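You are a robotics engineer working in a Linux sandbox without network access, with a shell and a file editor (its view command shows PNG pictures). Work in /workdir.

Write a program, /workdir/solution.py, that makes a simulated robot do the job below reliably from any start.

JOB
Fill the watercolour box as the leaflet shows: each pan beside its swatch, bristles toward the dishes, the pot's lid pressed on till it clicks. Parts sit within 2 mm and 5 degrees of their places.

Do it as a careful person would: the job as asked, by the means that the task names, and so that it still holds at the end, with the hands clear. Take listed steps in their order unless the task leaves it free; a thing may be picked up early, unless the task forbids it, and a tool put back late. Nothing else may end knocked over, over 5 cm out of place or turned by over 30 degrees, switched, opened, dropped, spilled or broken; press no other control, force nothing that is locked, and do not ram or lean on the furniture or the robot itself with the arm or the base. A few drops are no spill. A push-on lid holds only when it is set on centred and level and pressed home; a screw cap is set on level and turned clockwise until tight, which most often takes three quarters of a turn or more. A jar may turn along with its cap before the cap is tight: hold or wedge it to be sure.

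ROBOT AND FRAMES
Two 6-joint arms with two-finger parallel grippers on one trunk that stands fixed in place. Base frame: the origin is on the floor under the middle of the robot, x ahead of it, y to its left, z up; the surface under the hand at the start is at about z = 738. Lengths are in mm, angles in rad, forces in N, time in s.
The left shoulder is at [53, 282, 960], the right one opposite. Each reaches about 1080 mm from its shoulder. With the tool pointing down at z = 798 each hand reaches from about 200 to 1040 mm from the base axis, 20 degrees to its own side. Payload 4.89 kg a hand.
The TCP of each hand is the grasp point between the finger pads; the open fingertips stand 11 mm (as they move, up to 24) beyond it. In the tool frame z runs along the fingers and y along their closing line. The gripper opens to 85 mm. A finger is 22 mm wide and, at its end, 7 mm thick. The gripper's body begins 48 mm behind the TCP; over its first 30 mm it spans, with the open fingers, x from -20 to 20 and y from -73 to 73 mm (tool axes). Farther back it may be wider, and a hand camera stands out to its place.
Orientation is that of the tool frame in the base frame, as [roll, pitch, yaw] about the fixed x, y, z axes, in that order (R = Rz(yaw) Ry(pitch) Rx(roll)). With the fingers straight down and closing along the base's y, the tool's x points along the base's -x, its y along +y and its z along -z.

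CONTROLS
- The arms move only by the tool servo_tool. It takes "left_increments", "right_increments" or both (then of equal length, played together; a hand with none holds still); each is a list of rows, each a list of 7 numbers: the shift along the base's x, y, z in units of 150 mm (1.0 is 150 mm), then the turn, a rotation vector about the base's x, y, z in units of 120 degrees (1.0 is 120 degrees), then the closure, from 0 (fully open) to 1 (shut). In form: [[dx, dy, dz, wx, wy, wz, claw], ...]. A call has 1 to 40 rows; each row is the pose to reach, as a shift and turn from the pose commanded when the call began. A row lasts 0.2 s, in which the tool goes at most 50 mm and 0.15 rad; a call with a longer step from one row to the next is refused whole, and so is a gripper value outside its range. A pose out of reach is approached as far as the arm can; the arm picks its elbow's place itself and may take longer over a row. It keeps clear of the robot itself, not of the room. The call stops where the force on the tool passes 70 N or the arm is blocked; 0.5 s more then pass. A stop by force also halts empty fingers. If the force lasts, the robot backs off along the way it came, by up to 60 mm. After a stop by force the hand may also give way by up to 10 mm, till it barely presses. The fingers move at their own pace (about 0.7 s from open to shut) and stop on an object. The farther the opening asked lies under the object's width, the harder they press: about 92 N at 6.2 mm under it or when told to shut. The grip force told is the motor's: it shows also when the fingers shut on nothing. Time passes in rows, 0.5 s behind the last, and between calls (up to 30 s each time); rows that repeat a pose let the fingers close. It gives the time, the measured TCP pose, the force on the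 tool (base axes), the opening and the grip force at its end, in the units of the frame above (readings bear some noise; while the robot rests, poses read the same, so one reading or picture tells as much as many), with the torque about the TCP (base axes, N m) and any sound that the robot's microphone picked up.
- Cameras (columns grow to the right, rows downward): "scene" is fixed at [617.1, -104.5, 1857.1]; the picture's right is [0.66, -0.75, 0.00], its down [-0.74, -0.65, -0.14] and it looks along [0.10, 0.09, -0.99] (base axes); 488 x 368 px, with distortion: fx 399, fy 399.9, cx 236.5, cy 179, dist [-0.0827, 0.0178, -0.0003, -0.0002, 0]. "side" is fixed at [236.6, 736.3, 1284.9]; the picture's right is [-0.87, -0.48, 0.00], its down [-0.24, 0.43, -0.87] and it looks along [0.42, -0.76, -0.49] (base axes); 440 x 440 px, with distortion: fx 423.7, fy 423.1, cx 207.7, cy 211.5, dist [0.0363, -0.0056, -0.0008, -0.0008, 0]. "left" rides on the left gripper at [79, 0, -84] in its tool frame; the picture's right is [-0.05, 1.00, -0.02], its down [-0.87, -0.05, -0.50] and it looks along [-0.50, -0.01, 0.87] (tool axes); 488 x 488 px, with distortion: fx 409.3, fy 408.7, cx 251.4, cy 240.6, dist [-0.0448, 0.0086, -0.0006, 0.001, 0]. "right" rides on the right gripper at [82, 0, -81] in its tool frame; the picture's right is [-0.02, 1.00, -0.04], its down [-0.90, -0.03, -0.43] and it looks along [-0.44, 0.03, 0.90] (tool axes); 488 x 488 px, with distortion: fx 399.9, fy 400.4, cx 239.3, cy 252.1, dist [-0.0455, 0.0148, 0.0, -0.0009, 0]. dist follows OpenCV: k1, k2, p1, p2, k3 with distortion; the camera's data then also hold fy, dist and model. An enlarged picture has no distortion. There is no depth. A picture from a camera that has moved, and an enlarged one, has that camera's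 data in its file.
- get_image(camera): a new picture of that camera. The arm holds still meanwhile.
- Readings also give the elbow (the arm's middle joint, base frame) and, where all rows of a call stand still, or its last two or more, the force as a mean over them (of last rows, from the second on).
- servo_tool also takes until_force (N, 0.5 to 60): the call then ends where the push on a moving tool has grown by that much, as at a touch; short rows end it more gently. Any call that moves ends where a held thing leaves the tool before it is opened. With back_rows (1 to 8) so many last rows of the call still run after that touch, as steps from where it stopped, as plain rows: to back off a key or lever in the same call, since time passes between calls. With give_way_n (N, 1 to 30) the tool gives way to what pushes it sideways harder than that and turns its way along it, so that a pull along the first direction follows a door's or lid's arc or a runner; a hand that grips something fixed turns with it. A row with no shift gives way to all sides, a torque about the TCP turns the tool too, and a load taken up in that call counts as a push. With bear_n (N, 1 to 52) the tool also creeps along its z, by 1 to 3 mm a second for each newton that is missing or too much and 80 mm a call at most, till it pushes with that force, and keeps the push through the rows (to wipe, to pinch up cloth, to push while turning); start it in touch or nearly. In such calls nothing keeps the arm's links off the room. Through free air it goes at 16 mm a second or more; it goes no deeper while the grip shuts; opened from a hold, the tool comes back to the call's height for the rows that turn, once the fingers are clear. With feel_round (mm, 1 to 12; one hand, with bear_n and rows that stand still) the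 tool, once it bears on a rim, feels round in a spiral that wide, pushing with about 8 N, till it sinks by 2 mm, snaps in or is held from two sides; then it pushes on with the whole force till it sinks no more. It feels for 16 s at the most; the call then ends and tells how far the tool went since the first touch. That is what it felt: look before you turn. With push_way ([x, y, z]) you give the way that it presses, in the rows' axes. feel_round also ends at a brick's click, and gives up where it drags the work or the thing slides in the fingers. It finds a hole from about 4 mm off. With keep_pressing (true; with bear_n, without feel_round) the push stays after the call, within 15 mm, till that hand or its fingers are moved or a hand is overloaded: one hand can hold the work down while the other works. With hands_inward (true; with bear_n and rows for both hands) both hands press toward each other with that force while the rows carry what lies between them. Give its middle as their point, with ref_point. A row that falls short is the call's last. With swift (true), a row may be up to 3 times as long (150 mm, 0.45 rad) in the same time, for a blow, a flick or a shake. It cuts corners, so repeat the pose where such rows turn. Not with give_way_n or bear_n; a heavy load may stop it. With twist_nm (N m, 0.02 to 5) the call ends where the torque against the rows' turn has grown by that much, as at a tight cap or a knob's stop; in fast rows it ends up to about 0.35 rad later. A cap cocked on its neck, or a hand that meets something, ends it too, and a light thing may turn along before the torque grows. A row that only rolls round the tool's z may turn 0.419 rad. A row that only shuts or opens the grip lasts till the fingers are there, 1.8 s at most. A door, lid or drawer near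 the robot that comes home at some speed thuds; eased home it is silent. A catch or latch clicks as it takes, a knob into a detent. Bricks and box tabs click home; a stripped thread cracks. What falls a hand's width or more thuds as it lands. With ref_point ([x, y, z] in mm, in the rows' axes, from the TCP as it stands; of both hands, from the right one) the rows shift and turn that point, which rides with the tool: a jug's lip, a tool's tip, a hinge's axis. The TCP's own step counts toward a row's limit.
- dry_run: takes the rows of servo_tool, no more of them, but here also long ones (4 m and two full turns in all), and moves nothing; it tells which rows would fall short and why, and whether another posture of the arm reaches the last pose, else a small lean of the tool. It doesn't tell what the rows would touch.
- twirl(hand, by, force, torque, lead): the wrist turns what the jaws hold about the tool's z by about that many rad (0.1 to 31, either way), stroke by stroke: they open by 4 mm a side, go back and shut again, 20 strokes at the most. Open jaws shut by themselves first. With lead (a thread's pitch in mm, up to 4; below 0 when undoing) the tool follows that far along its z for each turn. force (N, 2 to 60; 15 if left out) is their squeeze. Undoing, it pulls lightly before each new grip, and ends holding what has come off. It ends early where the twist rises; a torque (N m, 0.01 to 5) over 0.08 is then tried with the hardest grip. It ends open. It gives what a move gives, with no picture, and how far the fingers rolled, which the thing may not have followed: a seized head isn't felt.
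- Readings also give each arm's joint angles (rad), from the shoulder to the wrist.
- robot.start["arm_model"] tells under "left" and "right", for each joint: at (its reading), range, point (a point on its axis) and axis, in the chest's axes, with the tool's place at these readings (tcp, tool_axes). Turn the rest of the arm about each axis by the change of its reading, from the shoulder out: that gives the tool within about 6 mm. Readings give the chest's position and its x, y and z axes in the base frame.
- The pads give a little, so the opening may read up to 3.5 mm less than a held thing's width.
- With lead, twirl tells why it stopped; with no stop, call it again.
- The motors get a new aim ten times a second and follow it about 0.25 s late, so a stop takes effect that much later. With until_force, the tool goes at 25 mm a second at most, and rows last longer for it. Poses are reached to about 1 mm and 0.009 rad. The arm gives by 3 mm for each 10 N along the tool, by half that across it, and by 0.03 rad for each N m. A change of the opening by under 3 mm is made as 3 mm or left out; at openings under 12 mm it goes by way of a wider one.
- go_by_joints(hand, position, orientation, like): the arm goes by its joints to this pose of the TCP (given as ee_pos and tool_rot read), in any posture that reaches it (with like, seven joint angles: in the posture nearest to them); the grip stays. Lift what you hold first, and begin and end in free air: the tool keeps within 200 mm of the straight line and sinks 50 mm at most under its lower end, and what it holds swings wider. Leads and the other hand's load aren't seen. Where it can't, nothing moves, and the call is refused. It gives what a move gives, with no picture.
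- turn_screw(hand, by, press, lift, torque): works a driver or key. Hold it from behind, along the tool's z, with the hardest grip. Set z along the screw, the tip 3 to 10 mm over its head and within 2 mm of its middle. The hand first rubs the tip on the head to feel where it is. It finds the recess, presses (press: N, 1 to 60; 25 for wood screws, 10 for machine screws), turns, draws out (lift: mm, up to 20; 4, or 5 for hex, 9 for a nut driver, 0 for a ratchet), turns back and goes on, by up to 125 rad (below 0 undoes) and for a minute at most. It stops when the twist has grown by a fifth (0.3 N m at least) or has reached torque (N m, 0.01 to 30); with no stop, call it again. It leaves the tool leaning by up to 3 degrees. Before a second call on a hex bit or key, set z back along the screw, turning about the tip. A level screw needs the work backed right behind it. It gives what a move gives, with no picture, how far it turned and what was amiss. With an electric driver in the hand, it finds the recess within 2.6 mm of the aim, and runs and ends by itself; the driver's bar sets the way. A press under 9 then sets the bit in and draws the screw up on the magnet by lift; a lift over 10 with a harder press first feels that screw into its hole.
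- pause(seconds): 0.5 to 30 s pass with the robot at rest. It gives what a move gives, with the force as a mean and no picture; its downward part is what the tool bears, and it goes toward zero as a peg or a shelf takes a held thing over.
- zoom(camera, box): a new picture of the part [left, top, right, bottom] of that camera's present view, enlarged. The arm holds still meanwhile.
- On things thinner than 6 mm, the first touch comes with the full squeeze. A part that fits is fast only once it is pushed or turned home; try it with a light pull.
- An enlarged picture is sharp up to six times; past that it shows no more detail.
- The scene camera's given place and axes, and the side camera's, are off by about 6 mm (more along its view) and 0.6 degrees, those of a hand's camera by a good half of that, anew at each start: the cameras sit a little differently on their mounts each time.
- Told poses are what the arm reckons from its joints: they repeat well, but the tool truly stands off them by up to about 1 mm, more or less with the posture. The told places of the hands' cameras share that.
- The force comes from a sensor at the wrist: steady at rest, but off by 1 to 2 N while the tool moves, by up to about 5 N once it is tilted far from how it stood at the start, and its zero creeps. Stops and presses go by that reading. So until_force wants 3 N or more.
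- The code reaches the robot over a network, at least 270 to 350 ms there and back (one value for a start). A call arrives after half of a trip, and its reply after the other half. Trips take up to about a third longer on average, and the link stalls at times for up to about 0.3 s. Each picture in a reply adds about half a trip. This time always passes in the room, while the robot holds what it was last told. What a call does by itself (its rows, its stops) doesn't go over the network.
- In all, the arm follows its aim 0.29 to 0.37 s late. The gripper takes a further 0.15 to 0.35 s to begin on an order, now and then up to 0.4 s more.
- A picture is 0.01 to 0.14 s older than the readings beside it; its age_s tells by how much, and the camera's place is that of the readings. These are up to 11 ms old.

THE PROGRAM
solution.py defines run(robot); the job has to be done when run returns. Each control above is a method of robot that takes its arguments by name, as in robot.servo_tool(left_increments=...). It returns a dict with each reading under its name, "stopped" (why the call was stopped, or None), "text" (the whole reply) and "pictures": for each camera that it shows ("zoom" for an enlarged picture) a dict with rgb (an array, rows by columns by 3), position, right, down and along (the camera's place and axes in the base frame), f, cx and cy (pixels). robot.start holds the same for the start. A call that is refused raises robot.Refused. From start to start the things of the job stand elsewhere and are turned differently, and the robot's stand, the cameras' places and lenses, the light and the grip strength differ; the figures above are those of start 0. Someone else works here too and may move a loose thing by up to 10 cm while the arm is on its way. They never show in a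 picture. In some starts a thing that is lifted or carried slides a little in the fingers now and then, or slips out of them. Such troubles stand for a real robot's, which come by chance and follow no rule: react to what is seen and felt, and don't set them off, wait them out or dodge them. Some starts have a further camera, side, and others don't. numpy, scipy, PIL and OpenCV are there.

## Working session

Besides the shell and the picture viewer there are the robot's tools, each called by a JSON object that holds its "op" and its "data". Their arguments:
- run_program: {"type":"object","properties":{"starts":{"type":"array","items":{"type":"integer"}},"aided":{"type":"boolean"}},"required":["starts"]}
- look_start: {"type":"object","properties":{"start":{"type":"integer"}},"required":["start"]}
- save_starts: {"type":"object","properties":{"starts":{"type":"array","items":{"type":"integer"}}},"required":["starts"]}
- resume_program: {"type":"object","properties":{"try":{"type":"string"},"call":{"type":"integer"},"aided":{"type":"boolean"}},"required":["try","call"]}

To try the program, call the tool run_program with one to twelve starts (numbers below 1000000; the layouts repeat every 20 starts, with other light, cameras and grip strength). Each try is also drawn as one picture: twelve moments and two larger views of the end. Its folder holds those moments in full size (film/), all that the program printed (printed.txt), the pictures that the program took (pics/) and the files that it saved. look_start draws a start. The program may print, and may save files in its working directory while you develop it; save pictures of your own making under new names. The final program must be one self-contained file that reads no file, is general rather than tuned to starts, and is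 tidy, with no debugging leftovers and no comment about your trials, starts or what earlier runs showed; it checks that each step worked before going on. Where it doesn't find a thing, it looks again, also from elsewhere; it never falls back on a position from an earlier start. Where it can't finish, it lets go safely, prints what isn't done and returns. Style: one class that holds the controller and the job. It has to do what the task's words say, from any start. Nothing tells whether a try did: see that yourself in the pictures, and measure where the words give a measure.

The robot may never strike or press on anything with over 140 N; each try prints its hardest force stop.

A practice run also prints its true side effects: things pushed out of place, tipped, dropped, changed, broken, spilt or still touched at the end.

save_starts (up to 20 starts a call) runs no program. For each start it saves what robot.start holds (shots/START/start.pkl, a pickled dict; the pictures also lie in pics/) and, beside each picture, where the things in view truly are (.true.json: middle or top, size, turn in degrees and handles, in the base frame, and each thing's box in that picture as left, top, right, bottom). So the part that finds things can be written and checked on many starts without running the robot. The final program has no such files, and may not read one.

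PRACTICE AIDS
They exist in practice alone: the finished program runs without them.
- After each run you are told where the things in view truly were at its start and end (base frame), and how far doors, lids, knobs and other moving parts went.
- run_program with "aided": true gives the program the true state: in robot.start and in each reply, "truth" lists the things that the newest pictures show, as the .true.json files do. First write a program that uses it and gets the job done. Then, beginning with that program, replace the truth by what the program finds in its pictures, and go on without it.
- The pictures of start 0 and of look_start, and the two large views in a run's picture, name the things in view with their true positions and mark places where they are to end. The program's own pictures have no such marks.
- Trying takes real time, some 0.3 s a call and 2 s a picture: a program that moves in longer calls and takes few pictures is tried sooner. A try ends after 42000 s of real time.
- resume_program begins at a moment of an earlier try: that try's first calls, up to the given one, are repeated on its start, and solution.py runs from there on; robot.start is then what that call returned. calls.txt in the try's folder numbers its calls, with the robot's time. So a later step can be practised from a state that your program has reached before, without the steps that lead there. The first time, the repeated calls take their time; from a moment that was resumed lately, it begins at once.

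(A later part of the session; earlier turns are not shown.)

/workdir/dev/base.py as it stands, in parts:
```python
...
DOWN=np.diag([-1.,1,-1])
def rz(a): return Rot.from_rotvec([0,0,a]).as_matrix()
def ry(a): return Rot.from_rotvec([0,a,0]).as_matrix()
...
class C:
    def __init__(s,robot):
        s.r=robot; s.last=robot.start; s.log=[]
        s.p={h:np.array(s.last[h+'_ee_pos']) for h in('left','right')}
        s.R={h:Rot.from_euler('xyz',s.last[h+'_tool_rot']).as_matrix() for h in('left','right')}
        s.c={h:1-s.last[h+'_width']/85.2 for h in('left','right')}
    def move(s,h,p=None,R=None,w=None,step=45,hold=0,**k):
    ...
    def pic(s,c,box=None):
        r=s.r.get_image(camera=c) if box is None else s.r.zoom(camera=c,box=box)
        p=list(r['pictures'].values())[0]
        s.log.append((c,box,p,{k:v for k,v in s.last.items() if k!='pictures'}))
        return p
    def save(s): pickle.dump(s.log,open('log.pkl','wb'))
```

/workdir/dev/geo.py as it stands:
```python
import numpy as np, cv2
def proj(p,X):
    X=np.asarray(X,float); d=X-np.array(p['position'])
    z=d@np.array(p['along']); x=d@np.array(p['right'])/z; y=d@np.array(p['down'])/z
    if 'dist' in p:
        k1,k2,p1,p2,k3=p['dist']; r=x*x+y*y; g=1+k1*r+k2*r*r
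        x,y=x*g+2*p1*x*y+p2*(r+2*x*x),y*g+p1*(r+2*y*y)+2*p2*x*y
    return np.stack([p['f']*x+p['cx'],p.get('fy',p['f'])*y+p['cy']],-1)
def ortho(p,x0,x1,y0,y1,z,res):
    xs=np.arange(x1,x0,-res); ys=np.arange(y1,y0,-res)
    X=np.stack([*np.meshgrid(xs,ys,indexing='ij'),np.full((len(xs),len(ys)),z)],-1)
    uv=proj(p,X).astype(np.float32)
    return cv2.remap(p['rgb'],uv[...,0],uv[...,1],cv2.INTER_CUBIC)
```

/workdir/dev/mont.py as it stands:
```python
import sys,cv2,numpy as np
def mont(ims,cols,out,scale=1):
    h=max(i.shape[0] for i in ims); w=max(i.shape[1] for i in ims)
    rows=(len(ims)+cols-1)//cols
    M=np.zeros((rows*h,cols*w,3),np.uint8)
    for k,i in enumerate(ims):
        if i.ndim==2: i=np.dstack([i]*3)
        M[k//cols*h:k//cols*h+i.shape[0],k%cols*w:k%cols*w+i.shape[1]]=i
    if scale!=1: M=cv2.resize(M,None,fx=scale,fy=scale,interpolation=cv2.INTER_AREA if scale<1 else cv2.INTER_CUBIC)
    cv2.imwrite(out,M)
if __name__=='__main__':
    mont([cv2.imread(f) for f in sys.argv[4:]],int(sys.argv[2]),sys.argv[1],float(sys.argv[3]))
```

```bash
cd /workdir; grep -E "^(left|right) to" runs/006_start18/printed.txt | sed -e 's/ w .*\[\]//' | sed -n '20,32p;58,72p' | cut -c1-210; ls runs/006_start18; python3 - <<'E'
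import re,numpy as np
J=[]
for l in open('runs/006_start18/printed.txt'):
    if l.startswith('left to') or l.startswith('right to'):
        J.append(eval(l[l.rindex('['):]))
J=np.array(J)
for j in (0,1,3,4,5,6):
    v=np.unique(J[:,j]); qs=np.linspace(0.0012,0.004,20000)
    s=np.abs(np.exp(2j*np.pi*v[:,None]/qs).mean(0)); k=s.argmax(); print(j,len(v),qs[k],s[k],np.angle(np.exp(2j*np.pi*v/qs[k]).mean()))
E
python3 - <<'E'
import pickle,sys
sys.path.insert(0,'dev')
from mont import mont
L=pickle.load(open('runs/006_start18/log.pkl','rb'))
print(len(L))
mont([L[i][2]['rgb'][...,::-1] for i in (0,1,24,25,26,27,29,30,55,57,60,61)],4,'v/a.png',0.8)
E
```

```text
left to [450.   0. 900.] got [450.9, -0.3, 900.0] [-3.141, 0.0, -3.14] [0.586, 0.321, 0.0, 1.847, 2.168, 1.571, 0.588]
left to [450.   0. 900.] got [450.9, -0.3, 900.0] [-3.141, 0.0, -3.14] [0.586, 0.321, 0.0, 1.847, 2.168, 1.571, 0.588]
left to [450.3   0.  900. ] got [450.9, -0.3, 900.0] [-3.141, 0.0, -3.14] [0.586, 0.321, 0.0, 1.847, 2.168, 1.571, 0.588]
left to [450.6   0.  900. ] got [450.9, -0.3, 900.0] [-3.141, 0.0, -3.14] [0.586, 0.321, 0.0, 1.847, 2.168, 1.571, 0.588]
left to [450.9   0.  900. ] got [451.7, -0.1, 900.2] [-3.141, 0.0, -3.14] [0.585, 0.323, 0.0, 1.847, 2.168, 1.571, 0.586]
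left to [450.4   0.  900. ] got [450.8, -0.3, 900.2] [-3.141, 0.0, -3.14] [0.586, 0.321, 0.0, 1.848, 2.168, 1.571, 0.588]
left to [449.9   0.  900. ] got [450.8, -0.3, 900.2] [-3.141, 0.0, -3.14] [0.586, 0.321, 0.0, 1.847, 2.168, 1.571, 0.588]
left to [4.499e+02 5.000e-01 9.000e+02] got [450.6, 0.7, 900.2] [-3.141, 0.0, -3.14] [0.585, 0.319, 0.0, 1.85, 2.169, 1.571, 0.586]
left to [449.9   1.  900. ] got [450.6, 0.7, 900.2] [-3.141, 0.0, -3.14] [0.585, 0.319, 0.0, 1.85, 2.169, 1.571, 0.586]
left to [449.9   0.  900. ] got [450.8, -0.2, 900.0] [3.14, 0.0, -3.14] [0.586, 0.321, 0.0, 1.847, 2.168, 1.571, 0.588]
left to [449.9   0.  899. ] got [450.8, -0.2, 899.0] [-3.141, 0.0, -3.14] [0.586, 0.323, 0.0, 1.848, 2.171, 1.571, 0.588]
left to [449.9   0.  894. ] got [451.0, -0.3, 894.0] [-3.141, 0.0, -3.14] [0.586, 0.33, 0.0, 1.854, 2.183, 1.571, 0.588]
left to [449.9   0.  894. ] got [450.9, -0.2, 893.9] [-3.141, 0.0, -3.14] [0.586, 0.33, 0.0, 1.854, 2.183, 1.571, 0.588]
right to [450.   0. 900.] got [449.5, 0.4, 899.3] [3.142, -0.003, -3.141] [0.586, 0.323, 0.0, 1.85, 2.168, 1.569, 0.588]
right to [450.   0. 900.] got [449.5, 0.5, 899.3] [3.142, -0.003, -3.141] [0.586, 0.323, 0.0, 1.85, 2.168, 1.569, 0.588]
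right to [450.   0. 900.] got [449.4, 0.4, 899.3] [3.142, -0.003, -3.141] [0.586, 0.323, 0.0, 1.85, 2.168, 1.569, 0.588]
right to [450.   0. 900.] got [449.4, 0.5, 899.3] [3.142, -0.003, -3.141] [0.586, 0.323, 0.0, 1.85, 2.168, 1.569, 0.588]
right to [450.3   0.  900. ] got [449.5, 0.5, 899.3] [3.142, -0.003, -3.141] [0.586, 0.323, 0.0, 1.85, 2.168, 1.569, 0.588]
right to [450.6   0.  900. ] got [450.5, 0.6, 899.0] [3.142, -0.003, -3.141] [0.586, 0.325, 0.0, 1.847, 2.168, 1.569, 0.586]
right to [450.9   0.  900. ] got [450.4, 0.6, 899.0] [3.142, -0.003, -3.141] [0.586, 0.325, 0.0, 1.847, 2.168, 1.569, 0.586]
right to [450.4   0.  900. ] got [450.4, 0.6, 899.0] [3.142, -0.003, -3.141] [0.586, 0.325, 0.0, 1.847, 2.168, 1.569, 0.586]
right to [449.9   0.  900. ] got [449.5, 0.5, 899.3] [3.142, -0.003, -3.141] [0.586, 0.323, 0.0, 1.85, 2.169, 1.569, 0.588]
right to [4.499e+02 5.000e-01 9.000e+02] got [449.5, 0.4, 899.2] [3.142, -0.003, -3.141] [0.586, 0.323, 0.0, 1.85, 2.168, 1.569, 0.588]
right to [449.9   1.  900. ] got [449.5, 0.4, 899.2] [3.142, -0.003, -3.141] [0.586, 0.323, 0.0, 1.85, 2.168, 1.569, 0.588]
right to [449.9   0.  900. ] got [449.5, 0.4, 899.2] [3.142, -0.003, -3.141] [0.586, 0.323, 0.0, 1.85, 2.168, 1.569, 0.588]
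right to [449.9   0.  899. ] got [449.5, 0.4, 899.2] [3.142, -0.003, -3.141] [0.586, 0.323, 0.0, 1.85, 2.168, 1.569, 0.588]
right to [449.9   0.  894. ] got [449.6, 0.8, 894.0] [3.142, -0.003, -3.141] [0.586, 0.33, 0.0, 1.855, 2.182, 1.569, 0.588]
right to [449.9   0.  894. ] got [449.5, 0.7, 894.0] [3.142, -0.003, -3.141] [0.586, 0.33, 0.0, 1.855, 2.182, 1.569, 0.588]
calls.txt
film
film.png
log.pkl
pics
printed.txt
solution.py
0 28 0.0018591529576478822 0.47637001339967583 -2.4773163506969267
1 38 0.002342177108855443 0.5520164561306476 -0.41981494143595305
3 40 0.002341617080854043 0.5159995260491663 -0.19283986025027108
4 40 0.0023410570528526425 0.48611262091153223 1.6783247140145108
5 15 0.0017457472873643682 0.6167169158387886 -0.7523575409495852
6 30 0.0017454672733636682 0.5824890827409 -0.2871556820650739
62
```

View /workdir/v/a.png

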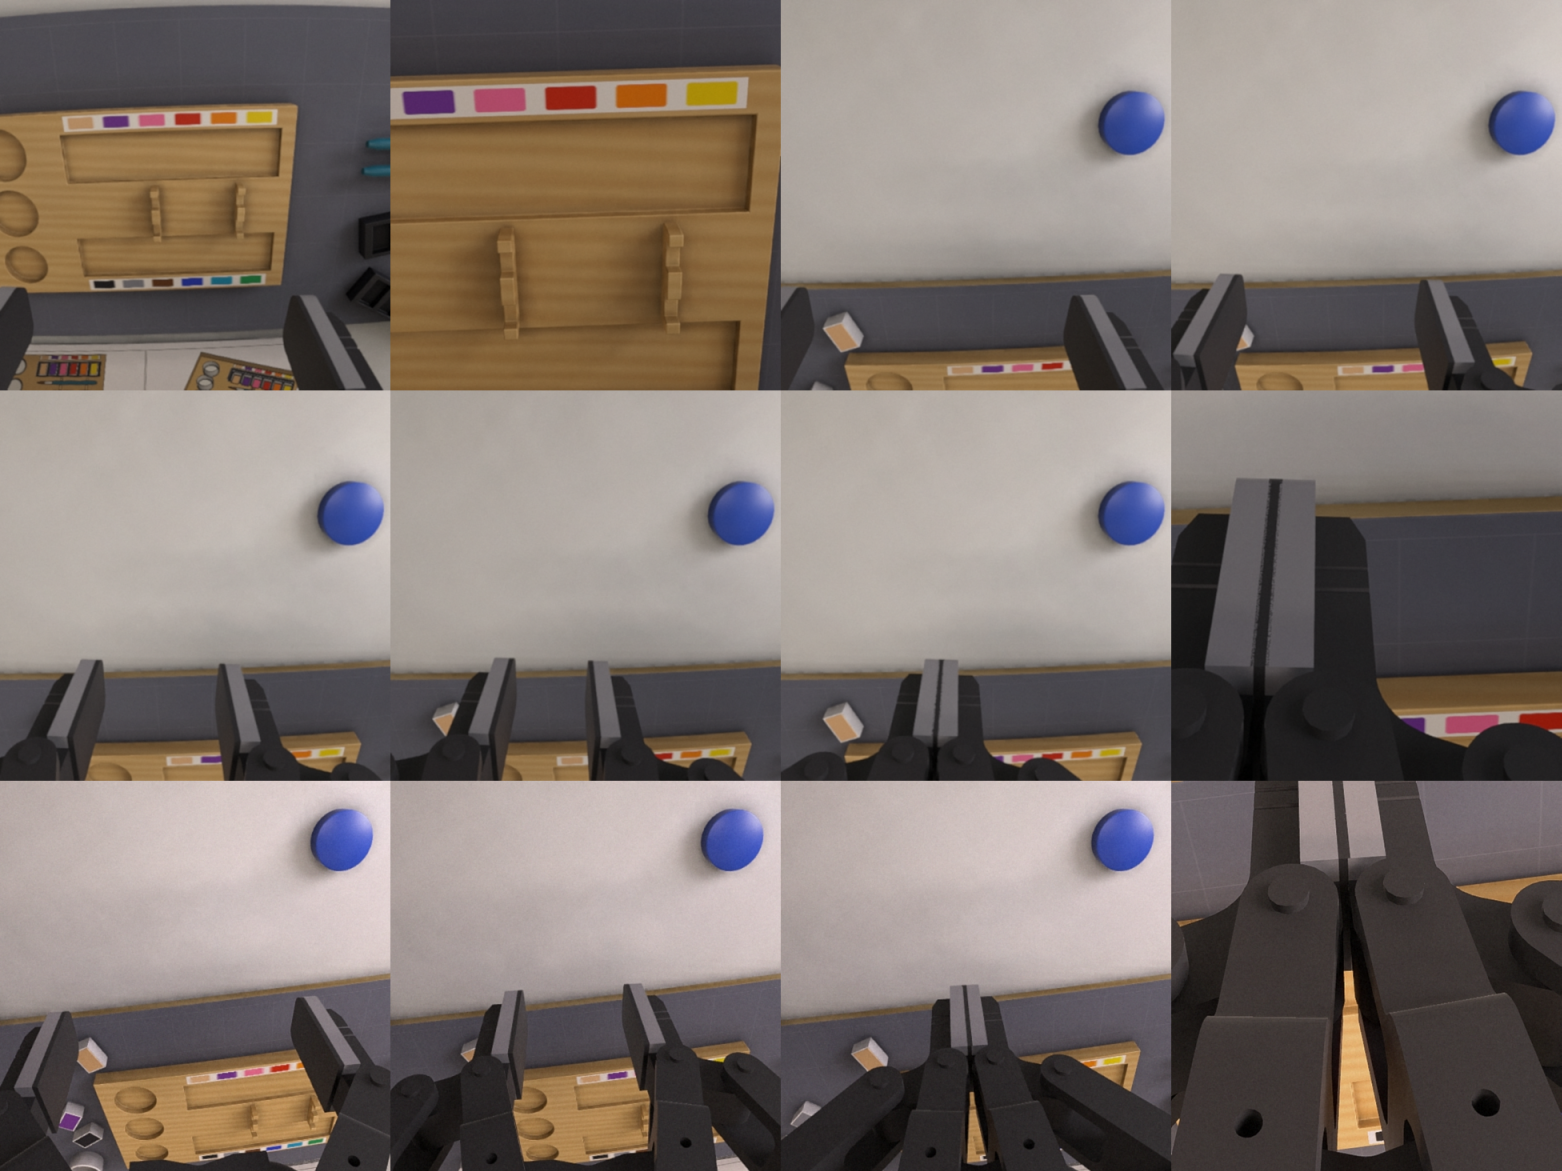

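```bash
cd /workdir
cat > dev/ba0.py <<'E'
import pickle,sys,numpy as np,cv2
sys.path.insert(0,'dev')
from geo import *; from mont import mont
from scipy.spatial.transform import Rotation as Rot
from scipy.optimize import least_squares
L=pickle.load(open('runs/006_start18/log.pkl','rb'))
V=L[:24]+L[31:55]
def fix(v,e):
    h,_,p,r=v; R=Rot.from_euler('xyz',r[h+'_tool_rot']).as_matrix()
    D=Rot.from_rotvec(R@e[3:]).as_matrix(); q=dict(p); q['position']=p['position']+R@e[:3]
    for k in('right','down','along'): q[k]=D@p[k]
    return q
if __name__=='__main__':
    obs=[]
    for i,v in enumerate(V):
        o=ortho(v[2],600,820,-100,220,754,.25); g=cv2.GaussianBlur(np.log(o.astype(np.float32)+10),(0,0),2)
        m=sum(cv2.Sobel(g,-1,a,1-a)**2 for a in(0,1)).sum(2)**.5/8
        n,lab,st,ce=cv2.connectedComponentsWithStats(((m<.02)&(o.sum(2)>0)).astype(np.uint8),connectivity=4)
        for k in range(1,n):
            if 600<st[k,4]<3500 and 55<st[k,2]<90 and 12<st[k,3]<45:
                mk=(lab==k).astype(np.uint8); big=cv2.dilate(mk,np.ones((19,25),np.uint8))>0
                if (o[big].sum(1)==0).any(): continue
                c=np.median(o[mk>0],0); dd=np.linalg.norm(o.astype(float)-c,axis=2); w=np.percentile(dd[big],92)
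                mm=((dd<w/2)&big).astype(np.uint8); nn,l2=cv2.connectedComponents(mm); mm=l2==l2[int(ce[k][1]),int(ce[k][0])]
                if not 2000<mm.sum()<3400: continue
                r_,c_=np.nonzero(mm); X=np.array([820-r_.mean()*.25,220-c_.mean()*.25,754])
                obs.append((i,X,proj(v[2],X)))
    P=[]; O=[]
    for i,X,uv in obs:
        for j,p in enumerate(P):
            if np.linalg.norm(p-X)<13: break
        else: P.append(X); j=len(P)-1
        O.append((i,j,uv))
    cnt=np.bincount([o[1] for o in O]); keep=[j for j in range(len(P)) if cnt[j]>6]
    O=[(i,keep.index(j),uv) for i,j,uv in O if j in keep]; P=np.array([P[j] for j in keep]); print(len(O),cnt)
    def res(x):
        E={'left':x[:6],'right':x[6:12]}; Q=x[12:].reshape(-1,3); F=[fix(v,E[v[0]]) for v in V]
        return np.concatenate([(proj(F[i],Q[j])-uv)*np.linalg.norm(Q[j]-F[i]['position'])/F[i]['f'] for i,j,uv in O])
    s=least_squares(res,np.r_[np.zeros(12),P.ravel()],loss='soft_l1',f_scale=.3,x_scale='jac')
    np.set_printoptions(suppress=True,precision=4,linewidth=150)
    print(s.x[:12].reshape(2,6)); Q=s.x[12:].reshape(-1,3); print(Q[np.lexsort((Q[:,1],Q[:,0]>700))].round(2))
    r=s.fun.reshape(-1,2); I=np.array([o[0] for o in O])
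    for i in range(0,len(V),2):
        print(i,[( (I==k).sum(),np.median(r[I==k],0).round(2)) for k in (i,i+1) if (I==k).any()], r[I==i].std(0).round(2))
    pickle.dump((s.x[:12],Q),open('dev/cal18.pkl','wb'))
E
python3 dev/ba0.py
```

```text
345 [19 32 32 36 28 23 26 32 35 29 23 30  1  1  1  1]
[[-0.9668  3.6593  5.0157  0.0029  0.0022  0.0034]
 [ 3.1114  0.4309 -3.5646  0.0036 -0.0011  0.0025]]
[[632.79  16.78 757.74]
 [630.89  44.08 757.8 ]
 [628.99  71.39 757.84]
 [627.08  98.62 757.93]
 [625.18 125.85 757.9 ]
 [623.27 153.11 757.98]
 [781.66  27.19 758.02]
 [779.79  54.54 758.01]
 [777.82  81.81 758.19]
 [775.93 108.98 758.2 ]
 [774.01 136.22 758.26]
 [772.1  163.5  758.3 ]]
0 [(np.int64(11), array([-0.01,  0.07])), (np.int64(5), array([-0.07, -0.1 ]))] [0.07 0.04]
2 [(np.int64(12), array([ 0.11, -0.03])), (np.int64(4), array([ 0.01, -0.15]))] [0.06 0.06]
4 [(np.int64(11), array([0.1 , 0.03])), (np.int64(3), array([-0.01, -0.05]))] [0.07 0.03]
6 [(np.int64(12), array([-0.06,  0.22])), (np.int64(2), array([-0.27,  0.19]))] [0.06 0.06]
8 [(np.int64(12), array([-0.47,  0.26])), (np.int64(1), array([-0.83,  0.04]))] [0.09 0.03]
10 [(np.int64(11), array([0.05, 0.17]))] [0.03 0.06]
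12 [(np.int64(12), array([0.15, 0.05]))] [0.02 0.07]
14 [(np.int64(12), array([ 0.1 , -0.24])), (np.int64(4), array([-0.03, -0.32]))] [0.06 0.06]
16 [(np.int64(12), array([-0.11, -0.23])), (np.int64(4), array([-0.21, -0.37]))] [0.04 0.08]
18 [(np.int64(11), array([ 0.01, -0.31])), (np.int64(2), array([-0.1, -0.4]))] [0.09 0.06]
20 [(np.int64(12), array([0.05, 0.08])), (np.int64(3), array([-0.07,  0.01]))] [0.11 0.04]
22 [(np.int64(12), array([0.19, 0.1 ])), (np.int64(3), array([-0.05,  0.06]))] [0.04 0.05]
24 [(np.int64(11), array([0.02, 0.04])), (np.int64(4), array([-0.15, -0.08]))] [0.08 0.04]
26 [(np.int64(12), array([-0.15,  0.04])), (np.int64(6), array([-0.34, -0.08]))] [0.04 0.06]
28 [(np.int64(7), array([0.01, 0.06])), (np.int64(5), array([-0.09, -0.02]))] [0.12 0.08]
30 [(np.int64(9), array([-0.08,  0.14])), (np.int64(4), array([-0.2 ,  0.03]))] [0.05 0.08]
32 [(np.int64(11), array([-0.06,  0.39])), (np.int64(4), array([-0.12,  0.23]))] [0.05 0.07]
34 [(np.int64(8), array([0.01, 0.05])), (np.int64(4), array([-0.1 , -0.01]))] [0.05 0.1 ]
36 [(np.int64(9), array([-0.04, -0.27])), (np.int64(4), array([-0.14, -0.45]))] [0.05 0.05]
38 [(np.int64(12), array([ 0.19, -0.17])), (np.int64(3), array([ 0.13, -0.35]))] [0.04 0.08]
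40 [(np.int64(11), array([0.41, 0.14])), (np.int64(3), array([ 0.24, -0.04]))] [0.02 0.08]
42 [(np.int64(11), array([ 0.41, -0.01])), (np.int64(3), array([ 0.25, -0.15]))] [0.06 0.05]
44 [(np.int64(11), array([-0.12,  0.16])), (np.int64(5), array([-0.26,  0.05]))] [0.11 0.1 ]
46 [(np.int64(11), array([ 0.05, -0.16])), (np.int64(6), array([-0.05, -0.21]))] [0.03 0.05]
```

```bash
cd /workdir; sed -i "s/p\['f'\]\*x+p\['cx'\],p.get('fy',p\['f'\])\*y+p\['cy'\]\]/p['f']*x+p['cx']-.5,p.get('fy',p['f'])*y+p['cy']-.5]/" dev/geo.py
python3 - <<'E'
s=open('dev/ba0.py').read()
s=s.replace("Q=x[12:].reshape(-1,3); F=[fix(v,E[v[0]]) for v in V]","Q=x[15:].reshape(-1,3); F=[fix(v,E[v[0]]) for v in V]\n        for f in F[24:]: f['position']=f['position']+x[12:15]")
s=s.replace("np.r_[np.zeros(12),P","np.r_[np.zeros(15),P").replace("print(s.x[:12].reshape(2,6)); Q=s.x[12:]","print(s.x[:12].reshape(2,6),s.x[12:15]); print(np.sqrt(np.diag(np.linalg.inv(s.jac.T@s.jac)))[:15]*.1); Q=s.x[15:]").replace("s.x[:12],Q","s.x[:15],Q").replace("(I==k).sum(),","")
open('dev/ba0.py','w').write(s)
E
python3 dev/ba0.py
```

```text
347 [14 11 32 36 28 23 27 32 35 29 23 30 27  1  1  1  1]
[[-1.5755  3.5314  6.0476  0.0041  0.0041  0.004 ]
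 [ 2.5931  0.4924 -2.8025  0.0044 -0.0004  0.0024]] [-0.2917 -0.4074 -0.4752]
[0.0914 0.0725 0.1891 0.0003 0.0003 0.0007 0.1045 0.0776 0.1936 0.0003 0.0003 0.0007 0.015  0.015  0.0641]
[[633.    16.9  757.64]
 [631.1   44.05 757.68]
 [629.2   71.22 757.74]
 [627.31  98.33 757.83]
 [625.41 125.43 757.86]
 [623.51 152.59 757.89]
 [781.11  27.37 757.95]
 [782.36  29.47 755.51]
 [779.27  54.5  757.85]
 [777.31  81.65 758.01]
 [775.42 108.69 758.03]
 [773.51 135.78 758.08]
 [771.6  162.93 758.17]]
0 [array([-0.08,  0.03]), array([-0.02,  0.04])] [7.57 0.28]
2 [array([ 0.06, -0.07]), array([ 0.08, -0.06])] [7.22 0.27]
4 [array([ 0.01, -0.11]), array([ 0. , -0.1])] [7.34 0.22]
6 [array([0.06, 0.04]), array([-0.03,  0.04])] [0.59 0.3 ]
8 [array([-0.16,  0.1 ]), array([-0.3 ,  0.03])] [0.09 0.5 ]
10 [array([-0.01, -0.02])] [7.58 0.07]
12 [array([0.05, 0.12])] [4.9  3.98]
14 [array([ 0.08, -0.02]), array([ 0.01, -0.03])] [0.04 0.03]
16 [array([-0.13,  0.04]), array([-0.15,  0.01])] [0.05 0.06]
18 [array([ 0.17, -0.01]), array([ 0.12, -0.02])] [0.06 0.05]
20 [array([ 0.  , -0.07]), array([-0.  , -0.01])] [6.55 1.59]
22 [array([ 0.11, -0.01]), array([-0.04,  0.06])] [0.06 0.03]
24 [array([0.06, 0.02]), array([ 0.04, -0.02])] [0.12 0.1 ]
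26 [array([-0.12, -0.02]), array([-0.13, -0.05])] [0.74 0.06]
28 [array([0.14, 0.16]), array([0.08, 0.14])] [0.11 0.03]
30 [array([-0.02, -0.03]), array([ 0.06, -0.  ])] [0.04 0.06]
32 [array([-0.15,  0.05]), array([0.01, 0.06])] [0.06 0.08]
34 [array([0.07, 0.04]), array([0.08, 0.14])] [0.05 0.11]
36 [array([-0.15, -0.15]), array([-0.11, -0.25])] [0.05 0.05]
38 [array([-0.09, -0.09]), array([-0.02, -0.06])] [0.04 0.49]
40 [array([0.13, 0.11]), array([0.13, 0.08])] [0.09 0.79]
42 [array([-0.02, -0.09]), array([ 0.01, -0.02])] [0.06 0.07]
44 [array([0.04, 0.09]), array([0.02, 0.11])] [0.06 0.07]
46 [array([ 0.03, -0.13]), array([ 0.07, -0.07])] [0.05 0.05]
```

```bash
cd /workdir; cat > dev/m1.py <<'E'
import sys; sys.path.insert(0,'dev')
from ba0 import *
import warnings; warnings.simplefilter('ignore')
from scipy.ndimage import map_coordinates
x,Q=pickle.load(open('dev/cal18.pkl','rb')); Q=Q[Q[:,2]>757]
E={'left':x[:6],'right':x[6:12]}
def fx(v):
    f=fix(v,E[v[0]])
    if v[0]=='right': f['position']=f['position']+x[12:15]
    return f
L2=pickle.load(open('runs/004_start18/log.pkl','rb'))
F=[fx(v) for v in V]; F2=[fx(v) for v in L2]
O=Q.mean(0); yaw=np.arctan2(633-623.51,152.59-16.9); RB=Rot.from_rotvec([0,0,yaw]).as_matrix()
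def W(P): return np.asarray(P,float)@RB.T+O
def orth(f,x0,x1,y0,y1,z,res):
    xs=np.arange(x1,x0,-res); ys=np.arange(y1,y0,-res)
    X=np.stack([*np.meshgrid(xs,ys,indexing='ij'),np.full((len(xs),len(ys)),z)],-1)
    uv=proj(f,W(X)).astype(np.float32)
    return cv2.remap(f['rgb'].astype(np.float32),uv[...,0],uv[...,1],cv2.INTER_CUBIC,borderValue=(np.nan,)*3)
def grid(im,x1,y1,res,st=10):
    im=np.ascontiguousarray(np.clip(np.nan_to_num(im),0,255).astype(np.uint8)[...,::-1])
    for v in range(-1000,1000,st):
        r=int((x1-v)/res); c=int((y1-v)/res)
        cv2.line(im,(0,r),(8,r),(255,255,0)); cv2.putText(im,str(v),(9,r+4),0,.35,(255,255,255))
        cv2.line(im,(c,0),(c,8),(255,255,0)); cv2.putText(im,str(v),(c-10,20),0,.35,(255,255,255))
    return im
if __name__=='__main__':
    print(O,np.degrees(yaw))
    G=0;N=0
    for f in F[1::2]+F2[:5]+F[24::2]:
        o=np.log(orth(f,-95,95,-190,105,0,.2)+10); o=cv2.GaussianBlur(o,(0,0),1)
        g=sum(cv2.Sobel(o,-1,a,1-a)**2 for a in(0,1)).sum(2)**.5/8; w=1 if 'dist' in f else 4
        G=G+np.nan_to_num(np.minimum(g,.08))*w; N=N+np.isfinite(g)*w
    cv2.imwrite('v/a.png',grid(np.dstack([G/N*255/.07]*3),95,105,.2))
E
python3 dev/m1.py
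```

```text
[702.31277122  89.95383896 757.89224968] 4.000685298813454
```

View /workdir/v/a.png

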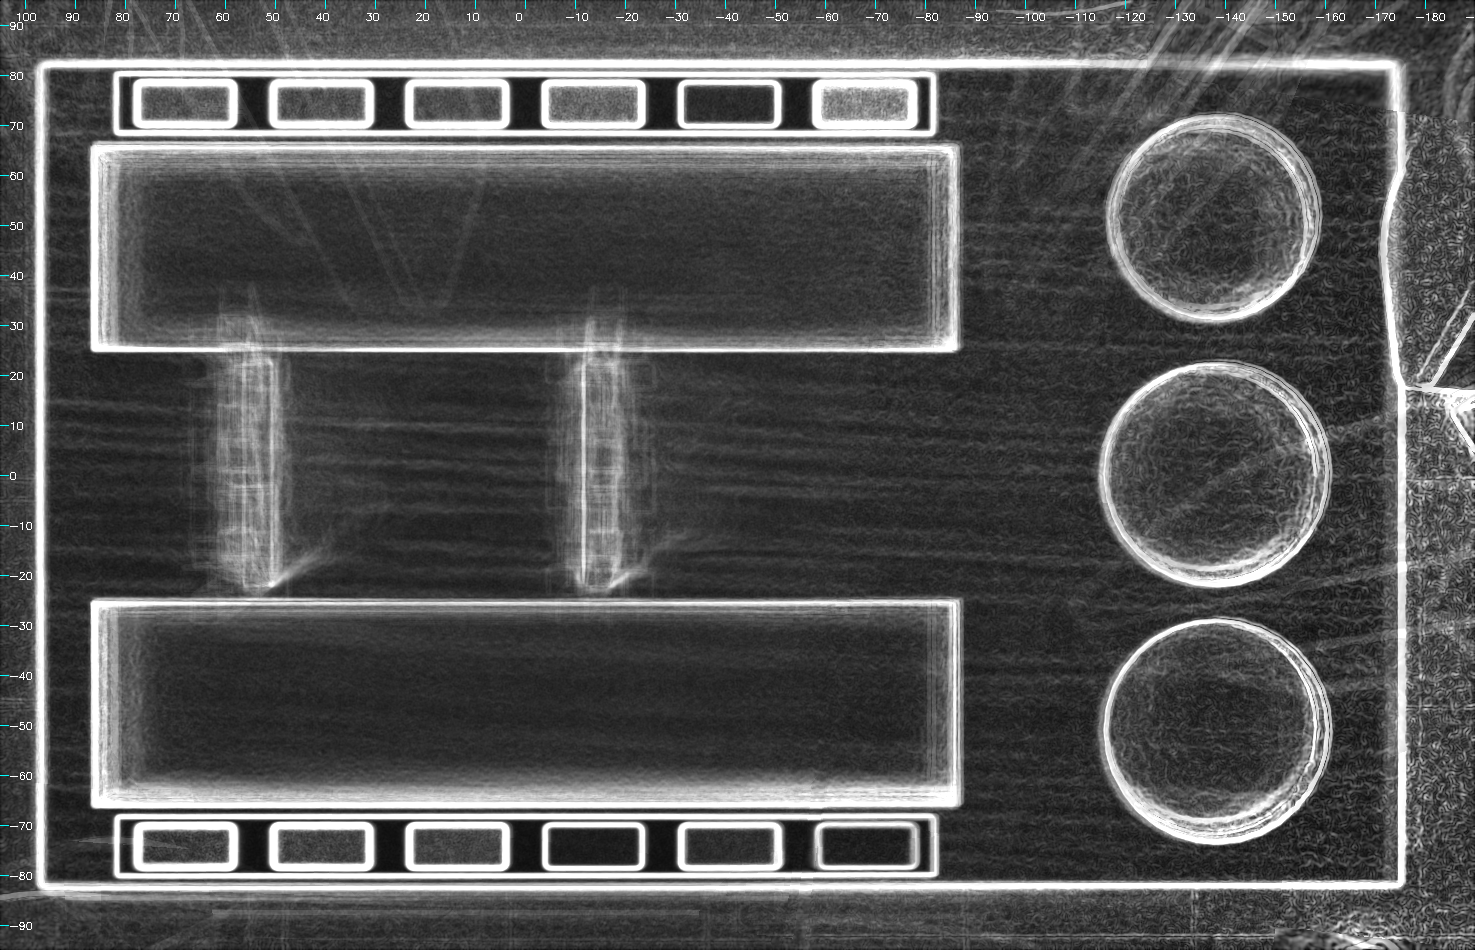

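```bash
cd /workdir; python3 - <<'E'
import sys; sys.path.insert(0,'dev')
from m1 import *
def hit(p,u,v,z):
    d=p['along']+p['right']*(u+.5-p['cx'])/p['f']+p['down']*(v+.5-p['cy'])/p['f']; return (p['position']+d*(z-p['position'][2])/d[2]).round(1)
print([(i,v[0],v[1]) for i,v in enumerate(L2)][11:18])
print(hit(F2[15],128,289,770),hit(F2[16],166,305,742), hit(F2[11],170,160,760))
E
cat dev/base.py > solution.py; cat >> solution.py <<'E'
def run(robot):
    c=C(robot)
    def zoom(h,tgt,size):
        r=c.last; R=Rot.from_euler('xyz',r[h+'_tool_rot']).as_matrix(); s=robot.start; R0=Rot.from_euler('xyz',s[h+'_tool_rot']).as_matrix(); p=s['pictures'][h]
        X=R0@R.T@(np.array(tgt)-r[h+'_ee_pos'])+s[h+'_ee_pos']-p['position']; z=X@p['along']
        u=p['f']*X@p['right']/z+p['cx']; v=p['f']*X@p['down']/z+p['cy']; k=max(41,p['f']*size/z/2)
        c.pic(h,[int(max(0,u-k)),int(max(0,v-k)),int(min(488,u+k)),int(min(488,v+k))])
    def view(h,tgt,yaw,tilt,d,size):
        R=rz(np.radians(yaw))@ry(np.radians(tilt))@DOWN
        a=R@np.array([-.3,0,.954]); cam=np.array(tgt)-a*d
        c.move(h,cam-R@np.array([80,0,-82]),R)
        zoom(h,tgt,size)
    c.pic('scene',[262,92,343,150])
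    c.move('left',[500,450,1000])
    for tgt,size in (([600,-91,748],55),([800,-134,750],70),([434,110,738],70)):
        for yaw,tilt in ((0,17),(0,-35),(90,-35)):
            view('right',tgt,yaw,tilt,200,size)
    view('right',[890,-10,790],0,-30,270,190); c.pic('right')
    view('right',[890,-150,850],0,-40,350,500)
    view('right',[890,100,850],0,-30,350,500)
    view('right',[900,-100,1050],0,-60,450,700)
    c.move('right',[700,-100,850],DOWN)
    rng=np.random.default_rng(0)
    for i in range(24):
        c.move('right',np.array([700,-100,850])+rng.uniform(-1.5,1.5,3).round(1)*(i%4>0))
    c.move('right',[500,-450,1000],DOWN)
    for yaw,tilt in ((0,17),(0,-35),(-90,-35)): view('left',[524,325,750],yaw,tilt,200,75)
    for y in (290,340,390):
        view('left',[660,y,758],0,17,200,75)
    for y in (290,390):
        view('left',[660,y,758],0,-30,200,85)
    view('left',[699,143,770],0,17,200,60); view('left',[699,143,770],-90,-35,200,60)
    view('left',[709,351,750],0,17,200,60); view('left',[730,270,750],0,17,200,60); view('left',[730,270,750],90,-35,200,60)
    c.save()
E
```

```text
[(11, 'left', None), (12, 'left', [163, 163, 325, 325]), (13, 'left', None), (14, 'left', [163, 163, 325, 325]), (15, 'left', None), (16, 'left', None), (17, 'left', None)]
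[501.6 334.3 770. ] [409.  129.4 742. ] [647.4 331.  760. ]
```

{"op": "run_program", "data": {"starts": [18], "aided": true}}

```text
start 18: the program ran to its end; ended at 125 s after 81 calls; force stops 0; side effects: none; picture: runs/007_start18/film.png
truly, at the start (base frame, mm): pan rail middle [822.0, 357.0, 747.0], turned 64.0 degrees; pan rail middle [709.0, 351.0, 747.0], turned 105.0 degrees; blue paint pan middle [603.0, -227.0, 748.0], turned -92.0 degrees; red paint pan middle [552.0, -193.0, 743.0], turned 82.0 degrees; black paint pan middle [732.0, -118.0, 748.0], turned -143.0 degrees; beige paint pan middle [600.0, -91.0, 748.0], turned 114.0 degrees; yellow paint pan middle [779.0, -277.0, 748.0], turned -59.0 degrees; teal paint pan middle [695.0, -259.0, 748.0], turned -145.0 degrees; pink paint pan middle [752.0, -233.0, 748.0], turned 23.0 degrees; brown paint pan middle [641.0, -341.0, 748.0], turned -48.0 degrees; green paint pan middle [679.0, -302.0, 748.0], turned -33.0 degrees; grey paint pan middle [691.0, -182.0, 748.0], turned -132.0 degrees; orange paint pan middle [750.0, -188.0, 748.0], turned 80.0 degrees; purple paint pan middle [695.0, -130.0, 748.0], turned -121.0 degrees; paint dish middle [800.0, -134.0, 750.0], turned 95.0 degrees; paint dish middle [875.0, -206.0, 750.0], turned -119.0 degrees
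truly, at the end (base frame, mm): pan rail middle [822.0, 357.0, 747.0], turned 64.0 degrees; pan rail middle [709.0, 351.0, 747.0], turned 105.0 degrees; blue paint pan middle [603.0, -227.0, 748.0], turned -92.0 degrees; red paint pan middle [552.0, -193.0, 743.0], turned 82.0 degrees; black paint pan middle [732.0, -118.0, 748.0], turned -143.0 degrees; beige paint pan middle [600.0, -91.0, 748.0], turned 114.0 degrees; yellow paint pan middle [779.0, -277.0, 748.0], turned -59.0 degrees; teal paint pan middle [695.0, -259.0, 748.0], turned -145.0 degrees; pink paint pan middle [752.0, -233.0, 748.0], turned 23.0 degrees; brown paint pan middle [641.0, -341.0, 748.0], turned -48.0 degrees; green paint pan middle [679.0, -302.0, 748.0], turned -33.0 degrees; grey paint pan middle [691.0, -182.0, 748.0], turned -132.0 degrees; orange paint pan middle [750.0, -188.0, 748.0], turned 80.0 degrees; purple paint pan middle [695.0, -130.0, 748.0], turned -121.0 degrees; paint dish middle [800.0, -134.0, 750.0], turned 95.0 degrees; paint dish middle [875.0, -206.0, 750.0], turned -119.0 degrees
.0, 3.137] w 85.3 0.0 F [0.2, 0.3, 0.3] t 81.3 None [] [0.278, 0.672, 0.0, 1.431, 2.103, 1.574, 0.281]
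right to [ 500. -450. 1000.] got [499.2, -449.8, 1000.3] [-3.142, 0.0, 3.138] w 85.3 0.1 F [0.1, 0.4, -0.1] t 84.5 None [] [-0.377, -0.11, 0.0, 2.047, 1.937, 1.571, -0.372]
left to [574.9 325.  848.2] got [575.0, 324.5, 847.4] [3.14, -0.295, -3.141] w 85.3 0.1 F [0.9, 0.1, 1.2] t 86.4 None [] [-0.066, 0.419, 0.0, 1.812, 1.936, 1.592, -0.063]
left to [478.  325.  850.6] got [477.1, 325.1, 850.8] [-3.14, 0.613, -3.141] w 85.3 0.1 F [0.4, -0.4, -0.6] t 89.2 None [] [-0.147, 0.223, 0.0, 2.7, 3.531, 1.485, -0.119]
left to [524.  371.  850.6] got [523.7, 370.3, 851.0] [3.136, 0.616, 1.567] w 85.3 0.1 F [2.6, 1.6, 0.3] t 93.2 None [] [-0.48, 0.232, 0.0, 2.187, 2.107, 1.031, -2.14]
left to [710.9 290.  856.2] got [710.7, 289.7, 856.7] [3.14, -0.297, 3.14] w 85.3 0.0 F [-0.1, 0.0, 1.5] t 97.3 None [] [-0.005, 0.695, 0.0, 1.325, 1.721, 1.574, -0.007]
left to [710.9 340.  856.2] got [710.8, 340.4, 856.2] [3.142, -0.298, 3.138] w 85.3 0.0 F [0.6, -0.4, 1.1] t 99.1 None [] [-0.075, 0.679, 0.0, 1.351, 1.733, 1.593, -0.075]
left to [710.9 390.  856.2] got [711.0, 389.6, 856.1] [3.14, -0.298, 3.138] w 85.3 0.0 F [0.4, -0.9, 1.8] t 101.2 None [] [-0.143, 0.672, 0.0, 1.365, 1.742, 1.614, -0.14]
left to [622.9 290.  862.2] got [622.3, 290.0, 862.7] [-3.14, 0.522, -3.142] w 85.3 0.1 F [0.3, -0.6, -0.5] t 103.8 None [] [-0.01, 0.361, 0.0, 2.236, 3.119, 1.564, -0.009]
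left to [622.9 390.  862.2] got [622.3, 390.5, 862.4] [-3.136, 0.52, -3.142] w 85.3 0.1 F [0.0, -1.3, -0.8] t 105.8 None [] [-0.243, 0.328, 0.0, 2.285, 3.119, 1.445, -0.213]
left to [749.9 143.  868.2] got [749.6, 142.8, 868.1] [3.138, -0.297, -3.138] w 85.3 0.0 F [0.5, -0.7, 1.4] t 108.8 None [] [0.183, 0.869, 0.0, 0.974, 1.552, 1.52, 0.178]
left to [699.  189.  870.6] got [698.5, 189.2, 871.0] [-3.14, 0.613, 1.569] w 85.3 0.0 F [3.5, 1.8, -0.4] t 112.8 None [] [-0.066, 0.562, 0.0, 1.688, 2.199, 0.96, -1.656]
left to [759.9 351.  848.2] got [759.6, 351.2, 847.9] [3.14, -0.293, 3.141] w 85.3 0.1 F [0.3, -0.5, 0.9] t 116.8 None [] [-0.084, 0.792, 0.0, 1.169, 1.67, 1.597, -0.08]
left to [780.9 270.  848.2] got [780.6, 271.0, 848.5] [-3.14, -0.298, 3.14] w 85.3 0.2 F [0.4, -0.6, 1.2] t 119.6 None [] [0.019, 0.876, 0.0, 1.012, 1.59, 1.564, 0.016]
left to [730.  224.  850.6] got [730.0, 224.2, 850.7] [-3.138, 0.607, -1.571] w 85.3 0.1 F [-1.4, -2.4, 1.2] t 124.5 None [] [0.283, 0.775, 0.0, 1.316, 1.906, 2.152, 1.908]
```

```bash
cd /workdir; D=$(ls -d runs/* | tail -1); echo $D; grep -E "^right to" $D/printed.txt | sed -e 's/ w .*\[\]//' | sed -n '14,38p'; python3 - <<E
import pickle,sys
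sys.path.insert(0,'dev')
from mont import mont
L=pickle.load(open('$D/log.pkl','rb'))
print(len(L))
mont([l[2]['rgb'][...,::-1] for l in L],7,'v/a.png',0.48)
E
```

```text
runs/007_start18
right to [ 700. -100.  850.] got [699.0, -99.9, 849.9] [-3.138, 0.0, 3.137] [0.278, 0.675, 0.0, 1.431, 2.105, 1.574, 0.281]
right to [ 700. -100.  850.] got [699.2, -99.9, 850.0] [-3.138, 0.0, 3.137] [0.278, 0.675, 0.0, 1.431, 2.105, 1.574, 0.281]
right to [698.5 -99.1 851.2] got [697.9, -99.2, 851.0] [-3.138, 0.0, 3.137] [0.279, 0.672, 0.0, 1.433, 2.103, 1.574, 0.283]
right to [700.3 -99.3 850.1] got [700.5, -99.4, 850.1] [-3.138, 0.0, 3.137] [0.278, 0.677, 0.0, 1.426, 2.101, 1.574, 0.281]
right to [701.3 -99.1 848.5] got [701.5, -99.1, 849.3] [-3.138, 0.0, 3.137] [0.278, 0.681, 0.0, 1.422, 2.103, 1.574, 0.283]
right to [ 700. -100.  850.] got [699.2, -99.6, 850.2] [-3.138, 0.0, 3.137] [0.278, 0.674, 0.0, 1.431, 2.105, 1.574, 0.283]
right to [699.  -98.9 850.1] got [698.8, -98.6, 850.1] [-3.138, 0.0, 3.137] [0.279, 0.675, 0.0, 1.429, 2.103, 1.574, 0.283]
right to [ 699.4 -100.2  848.6] got [699.1, -99.6, 848.9] [-3.138, 0.0, 3.137] [0.278, 0.675, 0.0, 1.431, 2.107, 1.574, 0.281]
right to [698.9 -99.5 850.4] got [698.0, -99.8, 851.2] [-3.138, 0.0, 3.137] [0.278, 0.67, 0.0, 1.435, 2.105, 1.574, 0.283]
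right to [ 700. -100.  850.] got [698.9, -99.8, 850.1] [-3.138, 0.0, 3.137] [0.278, 0.674, 0.0, 1.431, 2.105, 1.574, 0.283]
right to [701.4 -99.4 850.5] got [701.1, -99.2, 851.3] [-3.138, 0.0, 3.137] [0.278, 0.677, 0.0, 1.422, 2.1, 1.574, 0.283]
right to [ 700.6 -100.3  848.9] got [700.3, -100.5, 849.3] [-3.138, 0.0, 3.137] [0.276, 0.677, 0.0, 1.429, 2.105, 1.574, 0.281]
right to [700.7 -99.9 849.4] got [700.4, -100.4, 849.3] [-3.138, 0.0, 3.137] [0.276, 0.677, 0.0, 1.429, 2.105, 1.574, 0.281]
right to [ 700. -100.  850.] got [700.1, -99.2, 850.3] [-3.138, 0.0, 3.137] [0.278, 0.675, 0.0, 1.428, 2.103, 1.574, 0.283]
right to [699.6 -99.8 849.5] got [698.9, -99.8, 850.3] [-3.138, 0.0, 3.137] [0.278, 0.674, 0.0, 1.431, 2.105, 1.574, 0.283]
right to [ 700.3 -100.5  849.7] got [700.3, -100.4, 850.2] [-3.138, 0.0, 3.137] [0.276, 0.675, 0.0, 1.428, 2.103, 1.574, 0.281]
right to [ 701.2 -100.8  850.4] got [700.3, -100.4, 850.2] [-3.138, 0.0, 3.137] [0.276, 0.675, 0.0, 1.428, 2.103, 1.574, 0.281]
right to [ 700. -100.  850.] got [700.2, -100.4, 850.2] [-3.138, 0.0, 3.137] [0.276, 0.675, 0.0, 1.428, 2.103, 1.574, 0.281]
right to [699.2 -98.9 848.7] got [698.5, -98.8, 849.2] [-3.138, 0.0, 3.137] [0.279, 0.675, 0.0, 1.431, 2.107, 1.574, 0.283]
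right to [ 699.5 -101.   849.9] got [699.1, -101.0, 850.2] [-3.138, 0.0, 3.137] [0.276, 0.674, 0.0, 1.433, 2.105, 1.574, 0.281]
right to [ 700.9 -100.8  848.7] got [700.2, -100.4, 849.2] [-3.138, 0.0, 3.137] [0.276, 0.677, 0.0, 1.429, 2.105, 1.574, 0.281]
right to [ 700. -100.  850.] got [700.2, -100.4, 850.3] [-3.138, 0.0, 3.137] [0.276, 0.675, 0.0, 1.429, 2.103, 1.574, 0.281]
right to [ 700.2 -100.6  850.5] got [700.2, -100.3, 851.0] [-3.138, 0.0, 3.137] [0.276, 0.674, 0.0, 1.428, 2.101, 1.574, 0.281]
right to [699.1 -98.7 849.6] got [698.6, -98.6, 850.4] [-3.138, 0.0, 3.137] [0.279, 0.674, 0.0, 1.431, 2.105, 1.574, 0.283]
right to [698.8 -99.6 851.3] got [698.8, -99.6, 851.2] [-3.138, 0.0, 3.137] [0.278, 0.672, 0.0, 1.431, 2.103, 1.574, 0.281]
28
```

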